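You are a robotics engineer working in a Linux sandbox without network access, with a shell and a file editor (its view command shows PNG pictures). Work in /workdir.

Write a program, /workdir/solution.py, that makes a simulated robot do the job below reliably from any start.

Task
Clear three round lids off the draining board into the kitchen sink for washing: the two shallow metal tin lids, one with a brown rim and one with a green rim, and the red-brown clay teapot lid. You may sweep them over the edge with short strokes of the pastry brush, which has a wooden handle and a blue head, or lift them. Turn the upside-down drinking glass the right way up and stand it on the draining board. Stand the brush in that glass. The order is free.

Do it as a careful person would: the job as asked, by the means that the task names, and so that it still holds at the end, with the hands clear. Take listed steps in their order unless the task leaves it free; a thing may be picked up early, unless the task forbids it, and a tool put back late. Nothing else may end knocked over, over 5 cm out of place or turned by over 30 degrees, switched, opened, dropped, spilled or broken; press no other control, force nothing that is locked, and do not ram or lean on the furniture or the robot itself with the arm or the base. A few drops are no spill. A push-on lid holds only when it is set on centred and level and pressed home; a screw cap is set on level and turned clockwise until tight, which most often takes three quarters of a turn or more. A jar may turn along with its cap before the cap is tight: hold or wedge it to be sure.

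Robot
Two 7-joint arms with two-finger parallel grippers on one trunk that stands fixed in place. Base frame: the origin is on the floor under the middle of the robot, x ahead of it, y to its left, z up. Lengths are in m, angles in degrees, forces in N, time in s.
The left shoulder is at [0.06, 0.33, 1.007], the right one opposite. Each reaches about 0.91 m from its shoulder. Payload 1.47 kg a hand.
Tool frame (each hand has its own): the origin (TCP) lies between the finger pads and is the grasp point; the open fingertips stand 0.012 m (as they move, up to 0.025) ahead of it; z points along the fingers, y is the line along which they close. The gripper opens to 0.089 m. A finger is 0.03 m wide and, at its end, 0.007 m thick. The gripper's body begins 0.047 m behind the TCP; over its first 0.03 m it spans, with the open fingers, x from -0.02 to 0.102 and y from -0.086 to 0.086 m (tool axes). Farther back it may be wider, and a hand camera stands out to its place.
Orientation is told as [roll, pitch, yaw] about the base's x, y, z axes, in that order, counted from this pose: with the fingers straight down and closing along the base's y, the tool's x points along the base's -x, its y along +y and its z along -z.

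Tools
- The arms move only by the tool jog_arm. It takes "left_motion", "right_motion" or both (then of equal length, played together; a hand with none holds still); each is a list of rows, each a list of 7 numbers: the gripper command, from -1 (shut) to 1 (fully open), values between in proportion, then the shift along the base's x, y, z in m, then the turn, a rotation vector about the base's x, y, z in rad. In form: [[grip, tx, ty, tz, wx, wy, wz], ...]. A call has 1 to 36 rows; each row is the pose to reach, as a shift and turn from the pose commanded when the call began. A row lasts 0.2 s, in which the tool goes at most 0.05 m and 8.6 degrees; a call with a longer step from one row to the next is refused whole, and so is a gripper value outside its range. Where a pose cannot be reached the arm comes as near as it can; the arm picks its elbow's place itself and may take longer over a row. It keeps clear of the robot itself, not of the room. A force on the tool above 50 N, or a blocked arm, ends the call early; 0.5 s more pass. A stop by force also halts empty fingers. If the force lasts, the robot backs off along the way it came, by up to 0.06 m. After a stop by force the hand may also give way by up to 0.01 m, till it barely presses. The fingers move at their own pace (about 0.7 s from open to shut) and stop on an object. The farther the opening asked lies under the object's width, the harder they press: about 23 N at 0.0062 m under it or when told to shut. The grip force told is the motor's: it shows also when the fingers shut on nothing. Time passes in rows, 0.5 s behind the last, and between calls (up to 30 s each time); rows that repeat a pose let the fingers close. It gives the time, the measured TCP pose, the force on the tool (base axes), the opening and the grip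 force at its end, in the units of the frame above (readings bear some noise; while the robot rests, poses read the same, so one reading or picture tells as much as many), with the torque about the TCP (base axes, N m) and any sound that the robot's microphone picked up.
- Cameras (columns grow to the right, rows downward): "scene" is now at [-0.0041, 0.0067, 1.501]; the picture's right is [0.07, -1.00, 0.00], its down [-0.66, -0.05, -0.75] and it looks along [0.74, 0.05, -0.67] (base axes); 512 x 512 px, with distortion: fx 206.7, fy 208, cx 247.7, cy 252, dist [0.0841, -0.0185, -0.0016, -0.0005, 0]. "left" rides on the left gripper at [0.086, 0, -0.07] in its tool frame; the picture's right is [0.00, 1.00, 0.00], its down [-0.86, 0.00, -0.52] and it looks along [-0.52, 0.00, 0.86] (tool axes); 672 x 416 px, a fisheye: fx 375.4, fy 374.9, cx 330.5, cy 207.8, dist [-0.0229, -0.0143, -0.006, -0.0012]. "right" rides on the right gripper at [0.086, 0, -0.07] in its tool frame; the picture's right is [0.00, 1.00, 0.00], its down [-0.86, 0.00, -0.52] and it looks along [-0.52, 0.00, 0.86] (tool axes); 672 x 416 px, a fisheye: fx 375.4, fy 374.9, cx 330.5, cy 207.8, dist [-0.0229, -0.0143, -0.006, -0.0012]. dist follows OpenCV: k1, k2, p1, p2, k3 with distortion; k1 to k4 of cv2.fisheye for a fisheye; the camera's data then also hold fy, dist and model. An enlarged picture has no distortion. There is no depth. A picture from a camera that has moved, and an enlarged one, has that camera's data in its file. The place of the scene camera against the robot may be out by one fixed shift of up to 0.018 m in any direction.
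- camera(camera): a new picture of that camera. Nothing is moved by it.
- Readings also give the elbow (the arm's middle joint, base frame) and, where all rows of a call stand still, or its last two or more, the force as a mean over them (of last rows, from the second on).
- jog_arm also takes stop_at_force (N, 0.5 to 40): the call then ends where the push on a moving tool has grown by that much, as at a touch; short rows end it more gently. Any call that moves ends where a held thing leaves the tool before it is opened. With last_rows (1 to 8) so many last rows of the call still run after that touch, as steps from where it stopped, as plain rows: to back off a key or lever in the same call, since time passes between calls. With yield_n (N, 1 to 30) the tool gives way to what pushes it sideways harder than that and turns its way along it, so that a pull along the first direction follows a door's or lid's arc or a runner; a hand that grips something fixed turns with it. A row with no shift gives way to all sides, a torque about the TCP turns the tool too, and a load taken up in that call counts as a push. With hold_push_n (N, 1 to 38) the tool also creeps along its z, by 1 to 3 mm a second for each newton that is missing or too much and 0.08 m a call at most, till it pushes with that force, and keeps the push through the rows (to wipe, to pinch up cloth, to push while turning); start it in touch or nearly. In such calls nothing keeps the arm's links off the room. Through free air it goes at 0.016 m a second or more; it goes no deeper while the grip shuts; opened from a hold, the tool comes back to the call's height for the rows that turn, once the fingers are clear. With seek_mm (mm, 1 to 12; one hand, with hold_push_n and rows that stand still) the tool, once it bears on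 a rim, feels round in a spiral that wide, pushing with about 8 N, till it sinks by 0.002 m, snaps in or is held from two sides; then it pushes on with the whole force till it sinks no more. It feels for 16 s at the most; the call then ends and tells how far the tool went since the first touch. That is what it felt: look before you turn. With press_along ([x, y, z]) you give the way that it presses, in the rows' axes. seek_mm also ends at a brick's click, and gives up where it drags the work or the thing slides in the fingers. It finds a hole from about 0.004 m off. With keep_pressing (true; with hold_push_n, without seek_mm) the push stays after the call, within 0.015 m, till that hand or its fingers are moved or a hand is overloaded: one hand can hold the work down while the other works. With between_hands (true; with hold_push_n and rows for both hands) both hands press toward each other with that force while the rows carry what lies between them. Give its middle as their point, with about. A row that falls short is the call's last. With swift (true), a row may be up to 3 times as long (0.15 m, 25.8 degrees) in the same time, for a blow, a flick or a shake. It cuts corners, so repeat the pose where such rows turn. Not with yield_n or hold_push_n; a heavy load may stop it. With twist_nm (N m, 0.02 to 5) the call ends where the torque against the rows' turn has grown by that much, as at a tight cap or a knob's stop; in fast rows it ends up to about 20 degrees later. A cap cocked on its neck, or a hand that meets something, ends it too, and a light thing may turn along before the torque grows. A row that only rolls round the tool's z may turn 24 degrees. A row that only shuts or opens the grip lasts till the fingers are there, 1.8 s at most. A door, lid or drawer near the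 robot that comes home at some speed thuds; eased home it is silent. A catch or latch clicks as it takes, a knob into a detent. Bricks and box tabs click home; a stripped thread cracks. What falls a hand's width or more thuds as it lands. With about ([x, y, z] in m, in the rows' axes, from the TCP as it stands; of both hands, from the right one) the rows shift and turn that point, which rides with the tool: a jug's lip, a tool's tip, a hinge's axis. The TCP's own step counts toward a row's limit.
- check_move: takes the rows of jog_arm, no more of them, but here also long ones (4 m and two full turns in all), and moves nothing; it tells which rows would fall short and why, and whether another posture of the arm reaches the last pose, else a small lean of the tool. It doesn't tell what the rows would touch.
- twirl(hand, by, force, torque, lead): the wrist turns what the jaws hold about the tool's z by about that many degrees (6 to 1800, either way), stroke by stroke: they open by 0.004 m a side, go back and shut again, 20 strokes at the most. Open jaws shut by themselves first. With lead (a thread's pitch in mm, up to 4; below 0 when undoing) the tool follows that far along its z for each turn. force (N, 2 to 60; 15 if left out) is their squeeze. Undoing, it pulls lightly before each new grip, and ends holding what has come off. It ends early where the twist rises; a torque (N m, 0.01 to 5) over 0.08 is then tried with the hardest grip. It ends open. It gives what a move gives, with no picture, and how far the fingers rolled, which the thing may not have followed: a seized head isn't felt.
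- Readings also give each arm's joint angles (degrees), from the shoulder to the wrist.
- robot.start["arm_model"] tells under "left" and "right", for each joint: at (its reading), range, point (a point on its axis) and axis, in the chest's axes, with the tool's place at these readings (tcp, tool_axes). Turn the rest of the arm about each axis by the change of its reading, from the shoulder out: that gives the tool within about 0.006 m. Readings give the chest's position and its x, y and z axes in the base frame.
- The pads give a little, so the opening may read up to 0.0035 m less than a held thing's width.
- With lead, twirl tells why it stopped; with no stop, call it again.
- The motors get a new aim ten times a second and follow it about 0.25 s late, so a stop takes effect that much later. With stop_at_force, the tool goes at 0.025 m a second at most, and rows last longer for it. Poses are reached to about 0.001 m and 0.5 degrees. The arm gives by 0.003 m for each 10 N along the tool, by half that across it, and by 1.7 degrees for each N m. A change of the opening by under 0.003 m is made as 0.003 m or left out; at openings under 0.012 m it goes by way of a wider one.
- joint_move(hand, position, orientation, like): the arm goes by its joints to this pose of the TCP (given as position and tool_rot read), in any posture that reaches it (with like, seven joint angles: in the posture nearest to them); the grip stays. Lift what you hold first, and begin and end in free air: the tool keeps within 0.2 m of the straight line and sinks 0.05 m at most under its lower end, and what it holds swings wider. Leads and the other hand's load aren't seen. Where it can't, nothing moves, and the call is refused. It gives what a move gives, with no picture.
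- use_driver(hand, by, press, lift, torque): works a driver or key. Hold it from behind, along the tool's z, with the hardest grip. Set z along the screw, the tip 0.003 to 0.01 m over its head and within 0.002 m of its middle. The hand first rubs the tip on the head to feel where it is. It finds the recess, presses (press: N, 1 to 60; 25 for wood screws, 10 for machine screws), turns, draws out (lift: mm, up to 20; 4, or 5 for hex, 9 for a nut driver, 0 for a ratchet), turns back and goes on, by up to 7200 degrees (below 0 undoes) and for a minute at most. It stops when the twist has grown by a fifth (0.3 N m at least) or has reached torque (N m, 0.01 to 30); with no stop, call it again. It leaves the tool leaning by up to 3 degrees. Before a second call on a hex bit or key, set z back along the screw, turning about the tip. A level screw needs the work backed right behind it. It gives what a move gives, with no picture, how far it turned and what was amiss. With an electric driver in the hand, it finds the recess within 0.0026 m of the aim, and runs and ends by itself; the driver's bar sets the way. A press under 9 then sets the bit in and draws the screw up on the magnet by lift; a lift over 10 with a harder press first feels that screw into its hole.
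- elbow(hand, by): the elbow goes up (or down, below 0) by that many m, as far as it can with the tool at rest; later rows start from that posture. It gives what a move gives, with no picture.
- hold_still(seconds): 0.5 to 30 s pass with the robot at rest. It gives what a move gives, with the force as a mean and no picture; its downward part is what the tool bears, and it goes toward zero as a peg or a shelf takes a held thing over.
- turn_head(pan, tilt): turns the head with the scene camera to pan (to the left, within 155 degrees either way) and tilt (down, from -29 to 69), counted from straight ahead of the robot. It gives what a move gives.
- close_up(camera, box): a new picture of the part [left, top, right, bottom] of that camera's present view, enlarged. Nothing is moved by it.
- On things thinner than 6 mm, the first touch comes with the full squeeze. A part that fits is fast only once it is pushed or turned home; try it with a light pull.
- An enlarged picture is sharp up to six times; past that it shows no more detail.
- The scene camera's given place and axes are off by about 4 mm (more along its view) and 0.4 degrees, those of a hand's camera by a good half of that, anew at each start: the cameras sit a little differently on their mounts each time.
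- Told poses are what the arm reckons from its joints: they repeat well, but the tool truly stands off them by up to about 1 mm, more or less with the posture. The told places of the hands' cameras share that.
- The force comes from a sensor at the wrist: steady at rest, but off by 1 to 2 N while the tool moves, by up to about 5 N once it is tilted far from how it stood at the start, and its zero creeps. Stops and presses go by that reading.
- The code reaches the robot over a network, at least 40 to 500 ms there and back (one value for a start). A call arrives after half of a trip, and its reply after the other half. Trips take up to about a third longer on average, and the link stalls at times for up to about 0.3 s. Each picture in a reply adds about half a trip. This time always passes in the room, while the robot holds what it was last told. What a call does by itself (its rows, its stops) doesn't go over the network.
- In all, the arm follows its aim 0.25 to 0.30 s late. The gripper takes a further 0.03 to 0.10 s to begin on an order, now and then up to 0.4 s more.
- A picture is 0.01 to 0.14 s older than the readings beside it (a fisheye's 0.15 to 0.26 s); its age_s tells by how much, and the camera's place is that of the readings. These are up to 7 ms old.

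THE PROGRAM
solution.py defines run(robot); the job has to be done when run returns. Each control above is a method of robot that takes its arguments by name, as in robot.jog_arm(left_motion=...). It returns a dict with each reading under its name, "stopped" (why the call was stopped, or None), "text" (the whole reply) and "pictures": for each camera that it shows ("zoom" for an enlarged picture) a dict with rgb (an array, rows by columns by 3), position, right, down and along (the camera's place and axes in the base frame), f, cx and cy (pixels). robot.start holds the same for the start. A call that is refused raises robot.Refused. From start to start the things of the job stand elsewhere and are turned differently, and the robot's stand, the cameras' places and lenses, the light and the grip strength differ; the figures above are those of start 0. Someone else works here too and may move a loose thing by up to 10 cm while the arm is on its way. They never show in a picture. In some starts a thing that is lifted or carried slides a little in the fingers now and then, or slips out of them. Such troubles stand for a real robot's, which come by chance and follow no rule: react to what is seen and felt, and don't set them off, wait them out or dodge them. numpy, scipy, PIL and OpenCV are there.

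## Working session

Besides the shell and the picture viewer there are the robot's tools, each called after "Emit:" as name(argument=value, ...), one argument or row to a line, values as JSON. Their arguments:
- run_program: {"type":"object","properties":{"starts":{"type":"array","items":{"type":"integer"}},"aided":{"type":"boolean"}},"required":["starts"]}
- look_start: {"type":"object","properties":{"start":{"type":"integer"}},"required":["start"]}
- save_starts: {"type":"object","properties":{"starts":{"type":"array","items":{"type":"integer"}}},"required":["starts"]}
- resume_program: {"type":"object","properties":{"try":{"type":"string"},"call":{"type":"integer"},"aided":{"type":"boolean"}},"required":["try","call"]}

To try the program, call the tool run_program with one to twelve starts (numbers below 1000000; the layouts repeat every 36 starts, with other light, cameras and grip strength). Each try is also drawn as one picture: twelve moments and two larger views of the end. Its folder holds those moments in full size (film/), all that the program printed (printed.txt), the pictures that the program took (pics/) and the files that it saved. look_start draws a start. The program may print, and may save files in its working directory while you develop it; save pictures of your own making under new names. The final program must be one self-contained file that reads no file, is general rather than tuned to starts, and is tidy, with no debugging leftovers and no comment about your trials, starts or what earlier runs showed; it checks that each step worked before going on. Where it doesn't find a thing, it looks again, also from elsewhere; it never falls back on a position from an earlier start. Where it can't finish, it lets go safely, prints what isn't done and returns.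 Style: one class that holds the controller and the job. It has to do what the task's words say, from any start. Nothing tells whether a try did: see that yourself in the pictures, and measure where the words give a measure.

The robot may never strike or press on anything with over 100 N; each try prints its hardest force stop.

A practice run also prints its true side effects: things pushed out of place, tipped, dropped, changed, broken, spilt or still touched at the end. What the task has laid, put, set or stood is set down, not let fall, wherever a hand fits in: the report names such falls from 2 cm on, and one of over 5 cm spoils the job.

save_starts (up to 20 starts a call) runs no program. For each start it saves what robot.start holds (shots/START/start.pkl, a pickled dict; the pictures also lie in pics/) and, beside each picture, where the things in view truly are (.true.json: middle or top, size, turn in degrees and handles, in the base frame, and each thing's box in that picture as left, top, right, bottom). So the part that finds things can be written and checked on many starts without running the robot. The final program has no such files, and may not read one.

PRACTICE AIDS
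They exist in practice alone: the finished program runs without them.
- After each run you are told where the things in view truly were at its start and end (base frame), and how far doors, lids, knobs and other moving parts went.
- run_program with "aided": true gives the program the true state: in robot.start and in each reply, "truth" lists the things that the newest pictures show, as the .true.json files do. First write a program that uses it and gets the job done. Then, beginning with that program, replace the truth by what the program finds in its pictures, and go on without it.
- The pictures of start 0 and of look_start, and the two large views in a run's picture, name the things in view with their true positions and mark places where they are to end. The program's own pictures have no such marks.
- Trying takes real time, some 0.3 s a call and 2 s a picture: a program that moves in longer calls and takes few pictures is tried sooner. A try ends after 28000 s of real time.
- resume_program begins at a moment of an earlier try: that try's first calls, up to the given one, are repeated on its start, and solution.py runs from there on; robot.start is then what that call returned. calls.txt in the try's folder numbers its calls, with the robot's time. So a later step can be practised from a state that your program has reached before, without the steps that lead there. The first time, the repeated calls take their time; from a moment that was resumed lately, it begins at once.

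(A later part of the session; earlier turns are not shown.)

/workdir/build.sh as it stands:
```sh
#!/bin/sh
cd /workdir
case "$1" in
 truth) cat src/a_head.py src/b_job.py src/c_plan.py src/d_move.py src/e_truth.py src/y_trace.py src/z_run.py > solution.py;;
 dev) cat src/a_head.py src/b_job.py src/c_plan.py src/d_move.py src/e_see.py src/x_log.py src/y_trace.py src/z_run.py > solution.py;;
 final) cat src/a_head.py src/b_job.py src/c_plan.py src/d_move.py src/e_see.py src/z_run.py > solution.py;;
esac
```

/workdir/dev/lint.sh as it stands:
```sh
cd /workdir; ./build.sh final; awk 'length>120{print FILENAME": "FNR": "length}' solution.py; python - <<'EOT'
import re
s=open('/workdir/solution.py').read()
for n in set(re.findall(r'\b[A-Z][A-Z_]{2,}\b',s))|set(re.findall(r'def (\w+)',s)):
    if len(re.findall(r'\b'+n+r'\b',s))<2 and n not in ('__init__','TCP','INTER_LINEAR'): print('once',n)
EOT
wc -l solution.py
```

```bash
cd /workdir && cut -c1-210 runs/022_start34/trace.txt | grep -v "^ *glide" | sed -n '40,140p'
```

```text
plan_lid tin [0.5996 0.1525 0.852 ] right lean 12 final sink napp 1 nway 3 0.2s
    60.2 r n1 [0.6211, 0.1207, 0.9493] [0.0, 11.7, -138.0] F[0.4, 0.1, -0.2] T[0.0, 0.06, 0.01] w0.03 q[25, 47, 25, 58, -20, 67, 5]   
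    61.7 r n3 [0.6217, 0.1188, 0.9117] [0.0, 12.2, -138.1] F[0.5, 0.2, -0.1] T[-0.02, 0.06, 0.01] w0.03 q[24, 47, 25, 64, -20, 60, 6]   
    64.8 r n11 [0.6218, 0.1206, 0.8834] [-0.1, 12.2, -138.1] F[0.3, -0.1, 0.8] T[-0.03, 0.09, 0.02] w0.03 q[24, 49, 24, 66, -20, 57, 6] stopped in row 11 (right hand): TOUCH along as   
    65.7 r n1 [0.6209, 0.1207, 0.8843] [-0.4, 11.8, -138.6] F[0.5, 0.0, -0.2] T[-0.01, 0.07, 0.01] w0.03 q[24, 49, 24, 66, -20, 58, 6]   
    67.2 r n2 [0.622, 0.1206, 0.8875] [-0.3, 12.2, -138.7] F[1.0, -0.3, 3.5] T[0.02, 0.0, -0.01] w0.0026 q[24, 49, 24, 66, -20, 57, 6]   
    68.5 r n3 [0.6202, 0.1203, 0.9296] [0.0, 11.5, -138.0] F[0.3, 0.4, -0.5] T[-0.06, 0.02, 0.0] w0.0026 q[25, 47, 24, 60, -19, 64, 5]   
    74.0 r n24 [0.6941, -0.3491, 0.9334] [0.2, 12.1, 135.3] F[0.6, -0.2, 0.0] T[0.03, 0.1, 0.0] w0.0026 q[2, 27, -1, 88, -10, 56, 51]   
    76.7 r n10 [0.6929, -0.3493, 0.7393] [0.2, 12.2, 135.3] F[0.4, 0.1, -0.2] T[-0.02, 0.06, 0.0] w0.0026 q[1, 44, -2, 96, -14, 33, 56]   
    80.0 r n35 [0.6932, -0.3489, 0.7182] [0.2, 12.2, 135.3] F[0.6, 0.0, 0.8] T[0.01, 0.07, 0.0] w0.0026 q[2, 47, -2, 95, -14, 31, 57] stopped in row 13 (right hand): TOUCH along as   
    81.3 r n2 [0.6931, -0.349, 0.7182] [0.2, 12.2, 135.3] F[0.5, 0.0, 0.2] T[0.0, 0.08, -0.01] w0.03 q[2, 47, -2, 95, -14, 31, 57]   
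    83.0 r n5 [0.6926, -0.3494, 0.7888] [0.2, 12.1, 135.3] F[0.2, 0.1, 0.1] T[-0.01, 0.04, -0.01] w0.03 q[1, 38, -1, 96, -13, 38, 55]   
   see 9 right tin [([0.714, -0.316, 0.683], [0.0])] [0.71, -0.0, 0.24, 0.25]
    85.6 r n8 [0.6928, -0.3488, 0.9915] [0.2, 12.2, 135.4] F[0.4, 0.1, 0.1] T[-0.01, 0.06, -0.01] w0.03 q[2, 25, 0, 82, -10, 65, 49]   
    86.9 r n3 [0.6425, -0.347, 1.0515] [0.1, 12.2, 135.4] F[0.3, 0.0, 0.2] T[0.02, 0.06, 0.0] w0.03 q[2, 14, 0, 89, -9, 70, 49]   
   see 10 scene teapot [([0.72, 0.102, 0.852], [0.0])] [0.58]
   see 10 scene tin [] [0.35, 0.09]
   see 10 scene glass [([0.836, 0.208, 0.852], [-0.0, -0.0, -1.0])] [0.43, 0.68]
   see 10 scene brush [([0.773, 0.342, 0.852], [0.96, -0.28, 0.0])] [0.71, 0.22]
plan_lid teapot [0.7201 0.1021 0.852 ] left lean 10 final board napp 1 nway 3 0.0s
    92.3 l n2 [0.4295, 0.4601, 1.1299] [-0.2, 9.9, 179.8] F[0.2, -0.2, 0.0] T[0.02, 0.04, 0.0] w0.038 q[-18, -24, -3, 116, 2, 78, -21]   
    96.4 l n17 [0.7165, 0.1022, 0.9558] [-0.2, 9.9, 161.1] F[0.7, 0.0, -0.1] T[-0.02, 0.11, 0.01] w0.038 q[10, 40, 16, 66, -12, 66, 6]   
   see 11 left teapot [([0.722, 0.103, 0.852], [0.0])] [0.77]
plan_lid teapot [0.7221 0.1026 0.852 ] left lean 10 final board napp 1 nway 3 0.0s
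    97.6 l n1 [0.7184, 0.1053, 0.9544] [0.3, 10.2, 160.7] F[0.3, -0.4, 0.1] T[0.04, 0.06, 0.01] w0.038 q[9, 40, 16, 66, -11, 65, 5]   
    98.9 l n3 [0.7178, 0.1038, 0.9208] [-0.2, 9.9, 161.1] F[0.6, -0.1, 0.1] T[0.0, 0.09, -0.01] w0.038 q[9, 41, 15, 70, -12, 61, 6]   
   102.1 l n12 [0.718, 0.1035, 0.8906] [-0.1, 9.9, 161.1] F[0.2, 0.1, 0.7] T[0.01, 0.09, 0.02] w0.038 q[9, 43, 15, 72, -12, 57, 6] stopped in row 12 (left hand): TOUCH along as t  
   103.0 l n1 [0.7182, 0.1039, 0.8938] [0.3, 10.2, 161.3] F[0.3, -0.1, -0.2] T[0.01, 0.05, 0.01] w0.038 q[9, 42, 15, 72, -12, 56, 6]   
   104.5 l n2 [0.718, 0.1036, 0.8935] [0.3, 10.2, 161.2] F[0.5, 0.1, 0.0] T[0.0, 0.06, 0.01] w0.0172 q[9, 42, 15, 72, -12, 56, 6]   
   105.8 l n3 [0.7181, 0.1041, 0.9402] [-0.1, 9.9, 161.1] F[0.6, -0.1, -0.8] T[0.0, 0.09, 0.01] w0.0172 q[10, 41, 15, 67, -11, 64, 6]   
   107.9 l n7 [0.6156, 0.0382, 0.9404] [-0.1, 9.9, 152.1] F[0.5, -0.1, -0.5] T[0.01, 0.09, 0.0] w0.0175 q[12, 26, 20, 92, -11, 54, 6]   
   109.0 l n2 [0.6156, 0.0388, 0.9161] [-0.1, 9.9, 152.1] F[0.2, -0.3, 0.0] T[0.04, 0.05, 0.02] w0.0175 q[12, 27, 19, 94, -11, 51, 7]   
   112.6 l n35 [0.6159, 0.0387, 0.894] [-0.3, 10.1, 152.1] F[0.3, -0.3, 0.4] T[0.03, 0.05, 0.0] w0.0175 q[12, 28, 18, 96, -12, 48, 7] stopped in row 14 (left hand): TOUCH along as t  
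   113.9 l n2 [0.6159, 0.0386, 0.8941] [0.4, 10.0, 152.3] F[0.5, -0.1, 0.1] T[0.02, 0.09, 0.0] w0.038 q[12, 28, 19, 96, -11, 48, 7]   
   115.6 l n5 [0.6155, 0.0383, 0.9645] [0.4, 10.0, 152.3] F[0.1, -0.3, -0.2] T[0.04, 0.03, 0.02] w0.038 q[12, 24, 20, 89, -9, 58, 6]   
   116.7 l n1 [0.6159, 0.039, 0.9909] [0.4, 10.0, 152.3] F[0.5, 0.2, 0.6] T[-0.02, 0.07, -0.01] w0.038 q[12, 24, 20, 86, -9, 62, 5]   
   118.0 l n3 [0.5708, 0.0618, 1.0505] [0.4, 10.1, 152.3] F[0.3, -0.5, 0.0] T[0.08, 0.05, 0.01] w0.038 q[9, 12, 21, 92, -4, 67, 3]   
   see 12 scene teapot [([0.618, 0.037, 0.852], [0.0])] [0.75]
   see 12 scene tin [] [0.34, 0.09]
   see 12 scene glass [([0.835, 0.207, 0.852], [-0.0, -0.0, -1.0])] [0.41, 0.69]
   see 12 scene brush [([0.773, 0.342, 0.852], [0.96, -0.28, 0.0])] [0.7, 0.21]
plan_lid teapot [0.6181 0.0366 0.852 ] right lean 0 final sink napp 1 nway 3 0.0s
   122.4 r n2 [0.43, -0.4601, 1.1299] [0.1, 10.0, -179.8] F[0.2, 0.0, -0.1] T[0.0, 0.04, 0.02] w0.038 q[-18, -24, -2, 116, 3, 78, -21]   
   126.9 r n19 [0.618, 0.0364, 0.9539] [0.1, 0.2, -146.9] F[0.4, 0.1, 0.0] T[0.0, 0.06, 0.02] w0.038 q[21, 45, 24, 56, -17, 81, 7]   
   see 13 right teapot [([0.62, 0.041, 0.852], [0.0])] [0.76]
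plan_lid teapot [0.6196 0.041  0.852 ] right lean 0 final sink napp 1 nway 3 0.0s
   128.1 r n1 [0.6195, 0.0411, 0.9531] [-0.1, -0.2, -146.4] F[0.1, 0.0, 0.0] T[-0.01, 0.03, 0.01] w0.038 q[22, 48, 23, 52, -17, 83, 7]   
   129.4 r n3 [0.6203, 0.0409, 0.9194] [0.0, 0.0, -146.4] F[0.2, 0.1, -0.5] T[0.0, 0.02, 0.02] w0.038 q[21, 47, 23, 59, -17, 77, 8]   
   132.7 r n12 [0.6194, 0.0414, 0.8893] [0.1, 0.0, -146.4] F[-0.3, -0.3, 0.9] T[-0.03, 0.02, 0.0] w0.038 q[21, 48, 23, 63, -18, 73, 8] stopped in row 12 (right hand): TOUCH along as   
   133.6 r n1 [0.6194, 0.0412, 0.8929] [0.1, 0.1, -146.4] F[0.0, 0.1, -0.1] T[0.0, 0.01, 0.0] w0.038 q[21, 48, 23, 63, -17, 73, 8]   
   135.1 r n2 [0.6194, 0.0411, 0.8929] [0.1, 0.1, -146.4] F[0.1, 0.0, 0.0] T[-0.01, 0.0, 0.0] w0.0172 q[21, 48, 23, 63, -17, 73, 8]   
   136.4 r n3 [0.6193, 0.0415, 0.9378] [-0.2, -0.3, -146.4] F[0.1, 0.0, -0.9] T[0.0, 0.02, 0.0] w0.0172 q[22, 47, 23, 56, -16, 80, 7]   
   139.9 r n14 [0.7241, -0.2114, 0.9392] [0.0, 0.3, -170.0] F[0.0, 0.1, -0.7] T[-0.02, 0.01, 0.01] w0.0168 q[2, 46, 15, 55, -11, 79, 5]   
   142.7 r n10 [0.7242, -0.2099, 0.7445] [0.0, 0.1, -170.0] F[0.3, 0.0, -0.6] T[0.0, 0.05, 0.02] w0.0168 q[1, 58, 15, 68, -15, 56, 8]   
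   145.8 r n35 [0.7247, -0.2096, 0.7256] [0.1, 0.1, -170.0] F[0.3, 0.1, -0.2] T[-0.01, 0.02, 0.02] w0.0168 q[1, 60, 14, 67, -15, 54, 8] stopped in row 12 (right hand): TOUCH along as   
   147.3 r n2 [0.7247, -0.2096, 0.7256] [0.1, 0.1, -170.0] F[0.1, 0.3, -0.2] T[-0.04, 0.03, 0.02] w0.0376 q[1, 60, 14, 67, -15, 54, 8]   
   149.1 r n5 [0.7245, -0.2104, 0.7961] [0.0, 0.1, -170.0] F[0.1, 0.3, -0.2] T[-0.05, 0.02, 0.01] w0.0376 q[1, 53, 15, 68, -14, 61, 7]   
   see 14 right teapot [([0.725, -0.208, 0.683], [0.0])] [0.81]
   151.7 r n8 [0.7243, -0.2102, 0.9884] [0.0, 0.1, -170.0] F[0.4, -0.1, -0.4] T[0.01, 0.07, 0.01] w0.0376 q[4, 50, 15, 41, -11, 90, 4]   
   153.0 r n3 [0.6747, -0.2183, 1.0497] [0.1, 0.2, -170.0] F[0.1, 0.1, -0.4] T[-0.02, 0.04, 0.0] w0.0376 q[1, 34, 16, 57, -9, 90, 4]   
   see 15 scene teapot [] [0.11]
   see 15 scene tin [] [0.34, 0.07]
   see 15 scene glass [([0.835, 0.207, 0.852], [-0.0, -0.0, -1.0])] [0.4, 0.67]
   see 15 scene brush [([0.771, 0.342, 0.852], [0.96, -0.28, 0.0])] [0.7, 0.22]
plan_glass glass [0.8346 0.2071 0.852 ] left lean None final hand-over napp 1 nway 3 0.0s
   158.2 l n2 [0.4297, 0.4603, 1.1302] [0.1, 10.1, 179.8] F[0.7, 0.0, 0.0] T[-0.01, 0.11, 0.01] w0.0888 q[-18, -24, -2, 116, 3, 78, -21]   
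   161.9 l n15 [0.781, 0.2243, 1.0039] [-0.1, 50.0, 162.0] F[0.5, -0.8, -0.7] T[0.04, -0.01, 0.1] w0.0888 q[-4, 26, 15, 101, 22, 5, -32]   
   see 16 left glass [([0.827, 0.207, 0.852], [-0.0, -0.0, -1.0])] [0.75]
plan_glass glass [0.8274 0.2068 0.852 ] left lean None final hand-over napp 1 nway 3 0.0s
   164.3 l n1 [0.7713, 0.2217, 1.0043] [0.0, 50.0, 166.3] F[0.8, -1.2, -0.5] T[0.09, 0.03, 0.13] w0.0888 q[5, 24, 6, 104, 19, 3, -23]   
   166.4 l n3 [0.7716, 0.2195, 0.974] [0.0, 50.0, 166.4] F[1.0, -1.0, -0.4] T[0.08, 0.06, 0.11] w0.0888 q[3, 26, 9, 105, 20, -1, -25]   
   170.1 l n15 [0.8269, 0.206, 0.9263] [0.0, 50.0, 166.8] F[1.2, -0.8, -0.6] T[0.06, 0.06, 0.08] w0.0888 q[7, 41, 5, 90, 18, 0, -22]   
   172.2 l n2 [0.8267, 0.2063, 0.9268] [0.1, 50.0, 166.8] F[0.3, -1.9, 0.0] T[0.07, 0.11, 0.1] w0.07 q[7, 41, 5, 90, 18, 0, -23]   
   173.3 l n2 [0.8283, 0.2071, 0.9659] [0.1, 50.0, 166.8] F[1.0, -1.4, -2.7] T[0.1, 0.04, 0.15] w0.07 q[8, 37, 3, 89, 18, 4, -21]   
   175.9 l n11 [0.6965, 0.1025, 0.9915] [0.1, 50.2, 166.6] F[1.4, -1.0, -0.5] T[0.07, 0.08, 0.1] w0.0 q[47, 19, -27, 116, 14, -3, -2] stopped in row 9 (left hand): the held thing left the tool; the commanded po
A step went wrong: the left hand no longer holds the glass.
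   177.6 l n2 [0.6965, 0.1025, 0.9916] [0.1, 50.2, 166.6] F[1.6, -1.3, -0.6] T[0.1, 0.1, 0.13] w0.0888 q[47, 19, -27, 116, 14, -3, -2]   
   178.9 l n3 [0.6515, 0.1135, 1.0299] [0.2, 50.2, 166.6] F[1.3, -1.2, -0.6] T[0.1, 0.08, 0.12] w0.0888 q[74, 10, -54, 125, 3, 0, 8]   
   180.4 l n2 [0.6049, 0.1309, 1.0427] [0.1, 50.2, 166.6] F[0.9, -1.6, -0.2] T[0.14, 0.07, 0.18] w0.0888 q[141, 9, -121, 134, 1, 1, 9]   
   see 17 scene teapot [] [0.1]
   see 17 scene tin [] [0.26, 0.11]
   see 17 scene glass [([0.76, 0.148, 0.852], [-0.0, -0.0, -1.0])] [0.4, 0.78]
   see 17 scene brush [([0.772, 0.342, 0.852], [0.96, -0.28, 0.0])] [0.7, 0.22]
plan_glass glass [0.7596 0.1476 0.852 ] left lean None final hand-over napp 1 nway 3 0.0s
   189.0 l n15 [0.706, 0.1655, 1.0042] [0.1, 50.0, 162.3] F[1.0, -1.1, -0.8] T[0.07, 0.02, 0.12] w0.0888 q[2, 15, 13, 118, 8, -2, -13]   
   see 18 left glass [([0.751, 0.148, 0.852], [-0.0, -0.0, -1.0])] [0.81]
plan_glass glass [0.7506 0.1476 0.852 ] left lean None final hand-over napp 1 nway 3 0.0s
   191.5 l n4 [0.6929, 0.149, 1.0045] [0.1, 50.1, 178.7] F[1.4, -1.3, -0.8] T[0.12, 0.06, 0.16] w0.0888 q[66, 20, -52, 118, -8, 1, 28]   
   192.8 l n3 [0.6934, 0.1488, 0.9733] [0.1, 50.1, 179.1] F[1.5, -1.5, -0.7] T[0.13, 0.08, 0.19] w0.0888 q[63, 24, -50, 120, -6, -3, 30]   
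   196.5 l n15 [0.7505, 0.1463, 0.9259] [-0.7, 49.9, 178.6] F[1.4, -1.7, -0.8] T[0.16, 0.06, 0.22] w0.0888 q[45, 35, -34, 107, -4, -5, 28]   
   198.0 l n2 [0.75, 0.1467, 0.9261] [-0.6, 50.0, 178.6] F[1.0, -1.7, -0.5] T[0.18, 0.03, 0.19] w0.0729 q[45, 35, -34, 107, -4, -5, 28]   
   199.1 l n2 [0.7511, 0.1478, 0.9656] [0.0, 49.7, 179.0] F[1.4, -1.5, -2.6] T[0.14, 0.11, 0.19] w0.0729 q[45, 30, -34, 106, -5, 0, 26]   
   201.0 l n6 [0.6687, 0.0802, 0.9981] [0.2, 49.9, 179.0] F[1.3, -1.0, -2.6] T[0.09, 0.09, 0.13] w0.0729 q[80, 25, -61, 117, -10, 4, 39]   
   208.9 l n36 [0.6303, 0.0487, 1.036] [85.2, -66.4, 176.2] F[-0.4, 0.3, -3.1] T[-0.12, -0.02, 0.1] w0.0729 q[9, 36, -9, 87, 89, 97, 32]   
   212.7 l n15 [0.6198, 0.039, 1.0469] [180.0, -65.4, 89.9] F[0.0, 0.0, -3.4] T[-0.17, -0.04, 0.04] w0.0729 q[3, 39, 2, 99, 109, 104, 43]   
   214.2 r n2 [0.4299, -0.4599, 1.1301] [0.0, 10.0, 180.0] F[0.3, 0.0, -0.1] T[0.0, 0.04, 0.01] w0.0884 q[-18, -24, -2, 116, 3, 78, -21]   
   218.5 r n18 [0.62, -0.0218, 1.1557] [-0.1, 40.5, -90.2] F[0.0, 0.2, -0.7] T[0.04, 0.01, 0.01] w0.0884 q[9, 23, 10, 68, 36, 78, -76]   
   219.5 r n1 [0.6193, -0.0054, 1.137] [-0.1, 40.5, -90.2] F[0.2, 0.2, -1.0] T[0.07, 0.03, 0.03] w0.0884 q[10, 23, 10, 71, 35, 75, -77]   
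   222.6 r n12 [0.6201, 0.0235, 1.1033] [-0.1, 40.5, -90.2] F[0.2, 0.4, -0.7] T[0.03, 0.02, 0.04] w0.0884 q[13, 24, 11, 74, 35, 69, -77]   
   224.1 r n2 [0.6199, 0.0237, 1.1037] [0.1, 40.0, -90.0] F[0.3, -0.1, -0.1] T[0.03, 0.13, 0.25] w0.0812 q[13, 25, 11, 74, 35, 69, -77]   
   225.4 l n2 [0.6197, 0.0393, 1.0464] [-180.0, -65.4, 89.8] F[-0.4, -0.1, -1.1] T[-0.19, 0.0, 0.09] w0.0884 q[3, 39, 2, 99, 109, 104, 43]   
```

View /workdir/runs/022_start34/film.png

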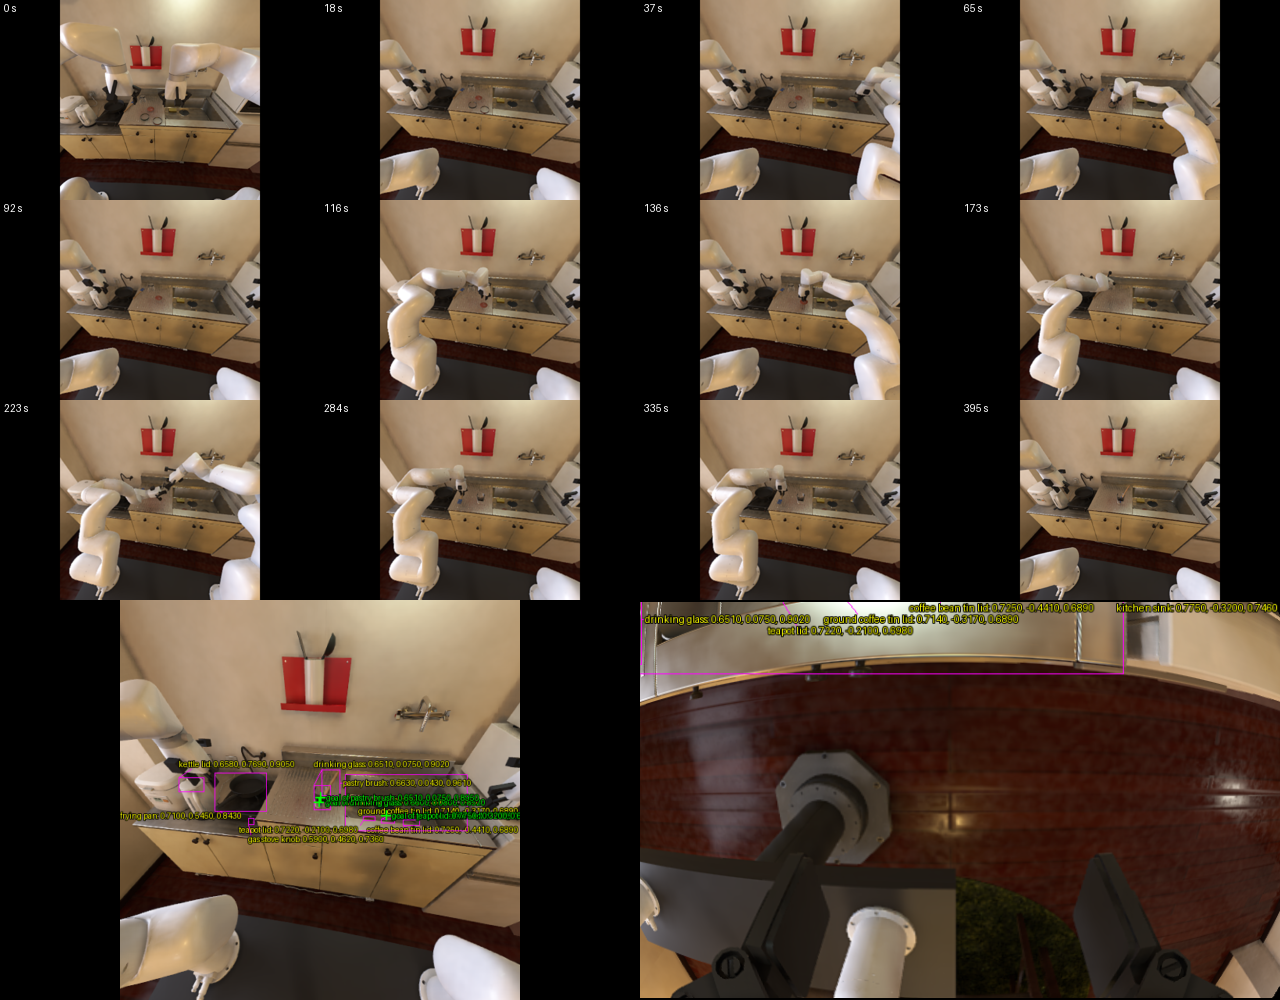

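```bash
cd /workdir && sh dev/lint.sh && cp solution.py tmp/final_023.py && tail -5 solution.py
```

```text
1056 solution.py
            handle = agreement(np.minimum(blue[1:2, 11:], blue[2:, 11:]) - blue[:1, 11:], 0.25)
            best = max(best, min(head[0], handle[0]))
        return best
def run(robot):
    SinkJob(robot).run()
```

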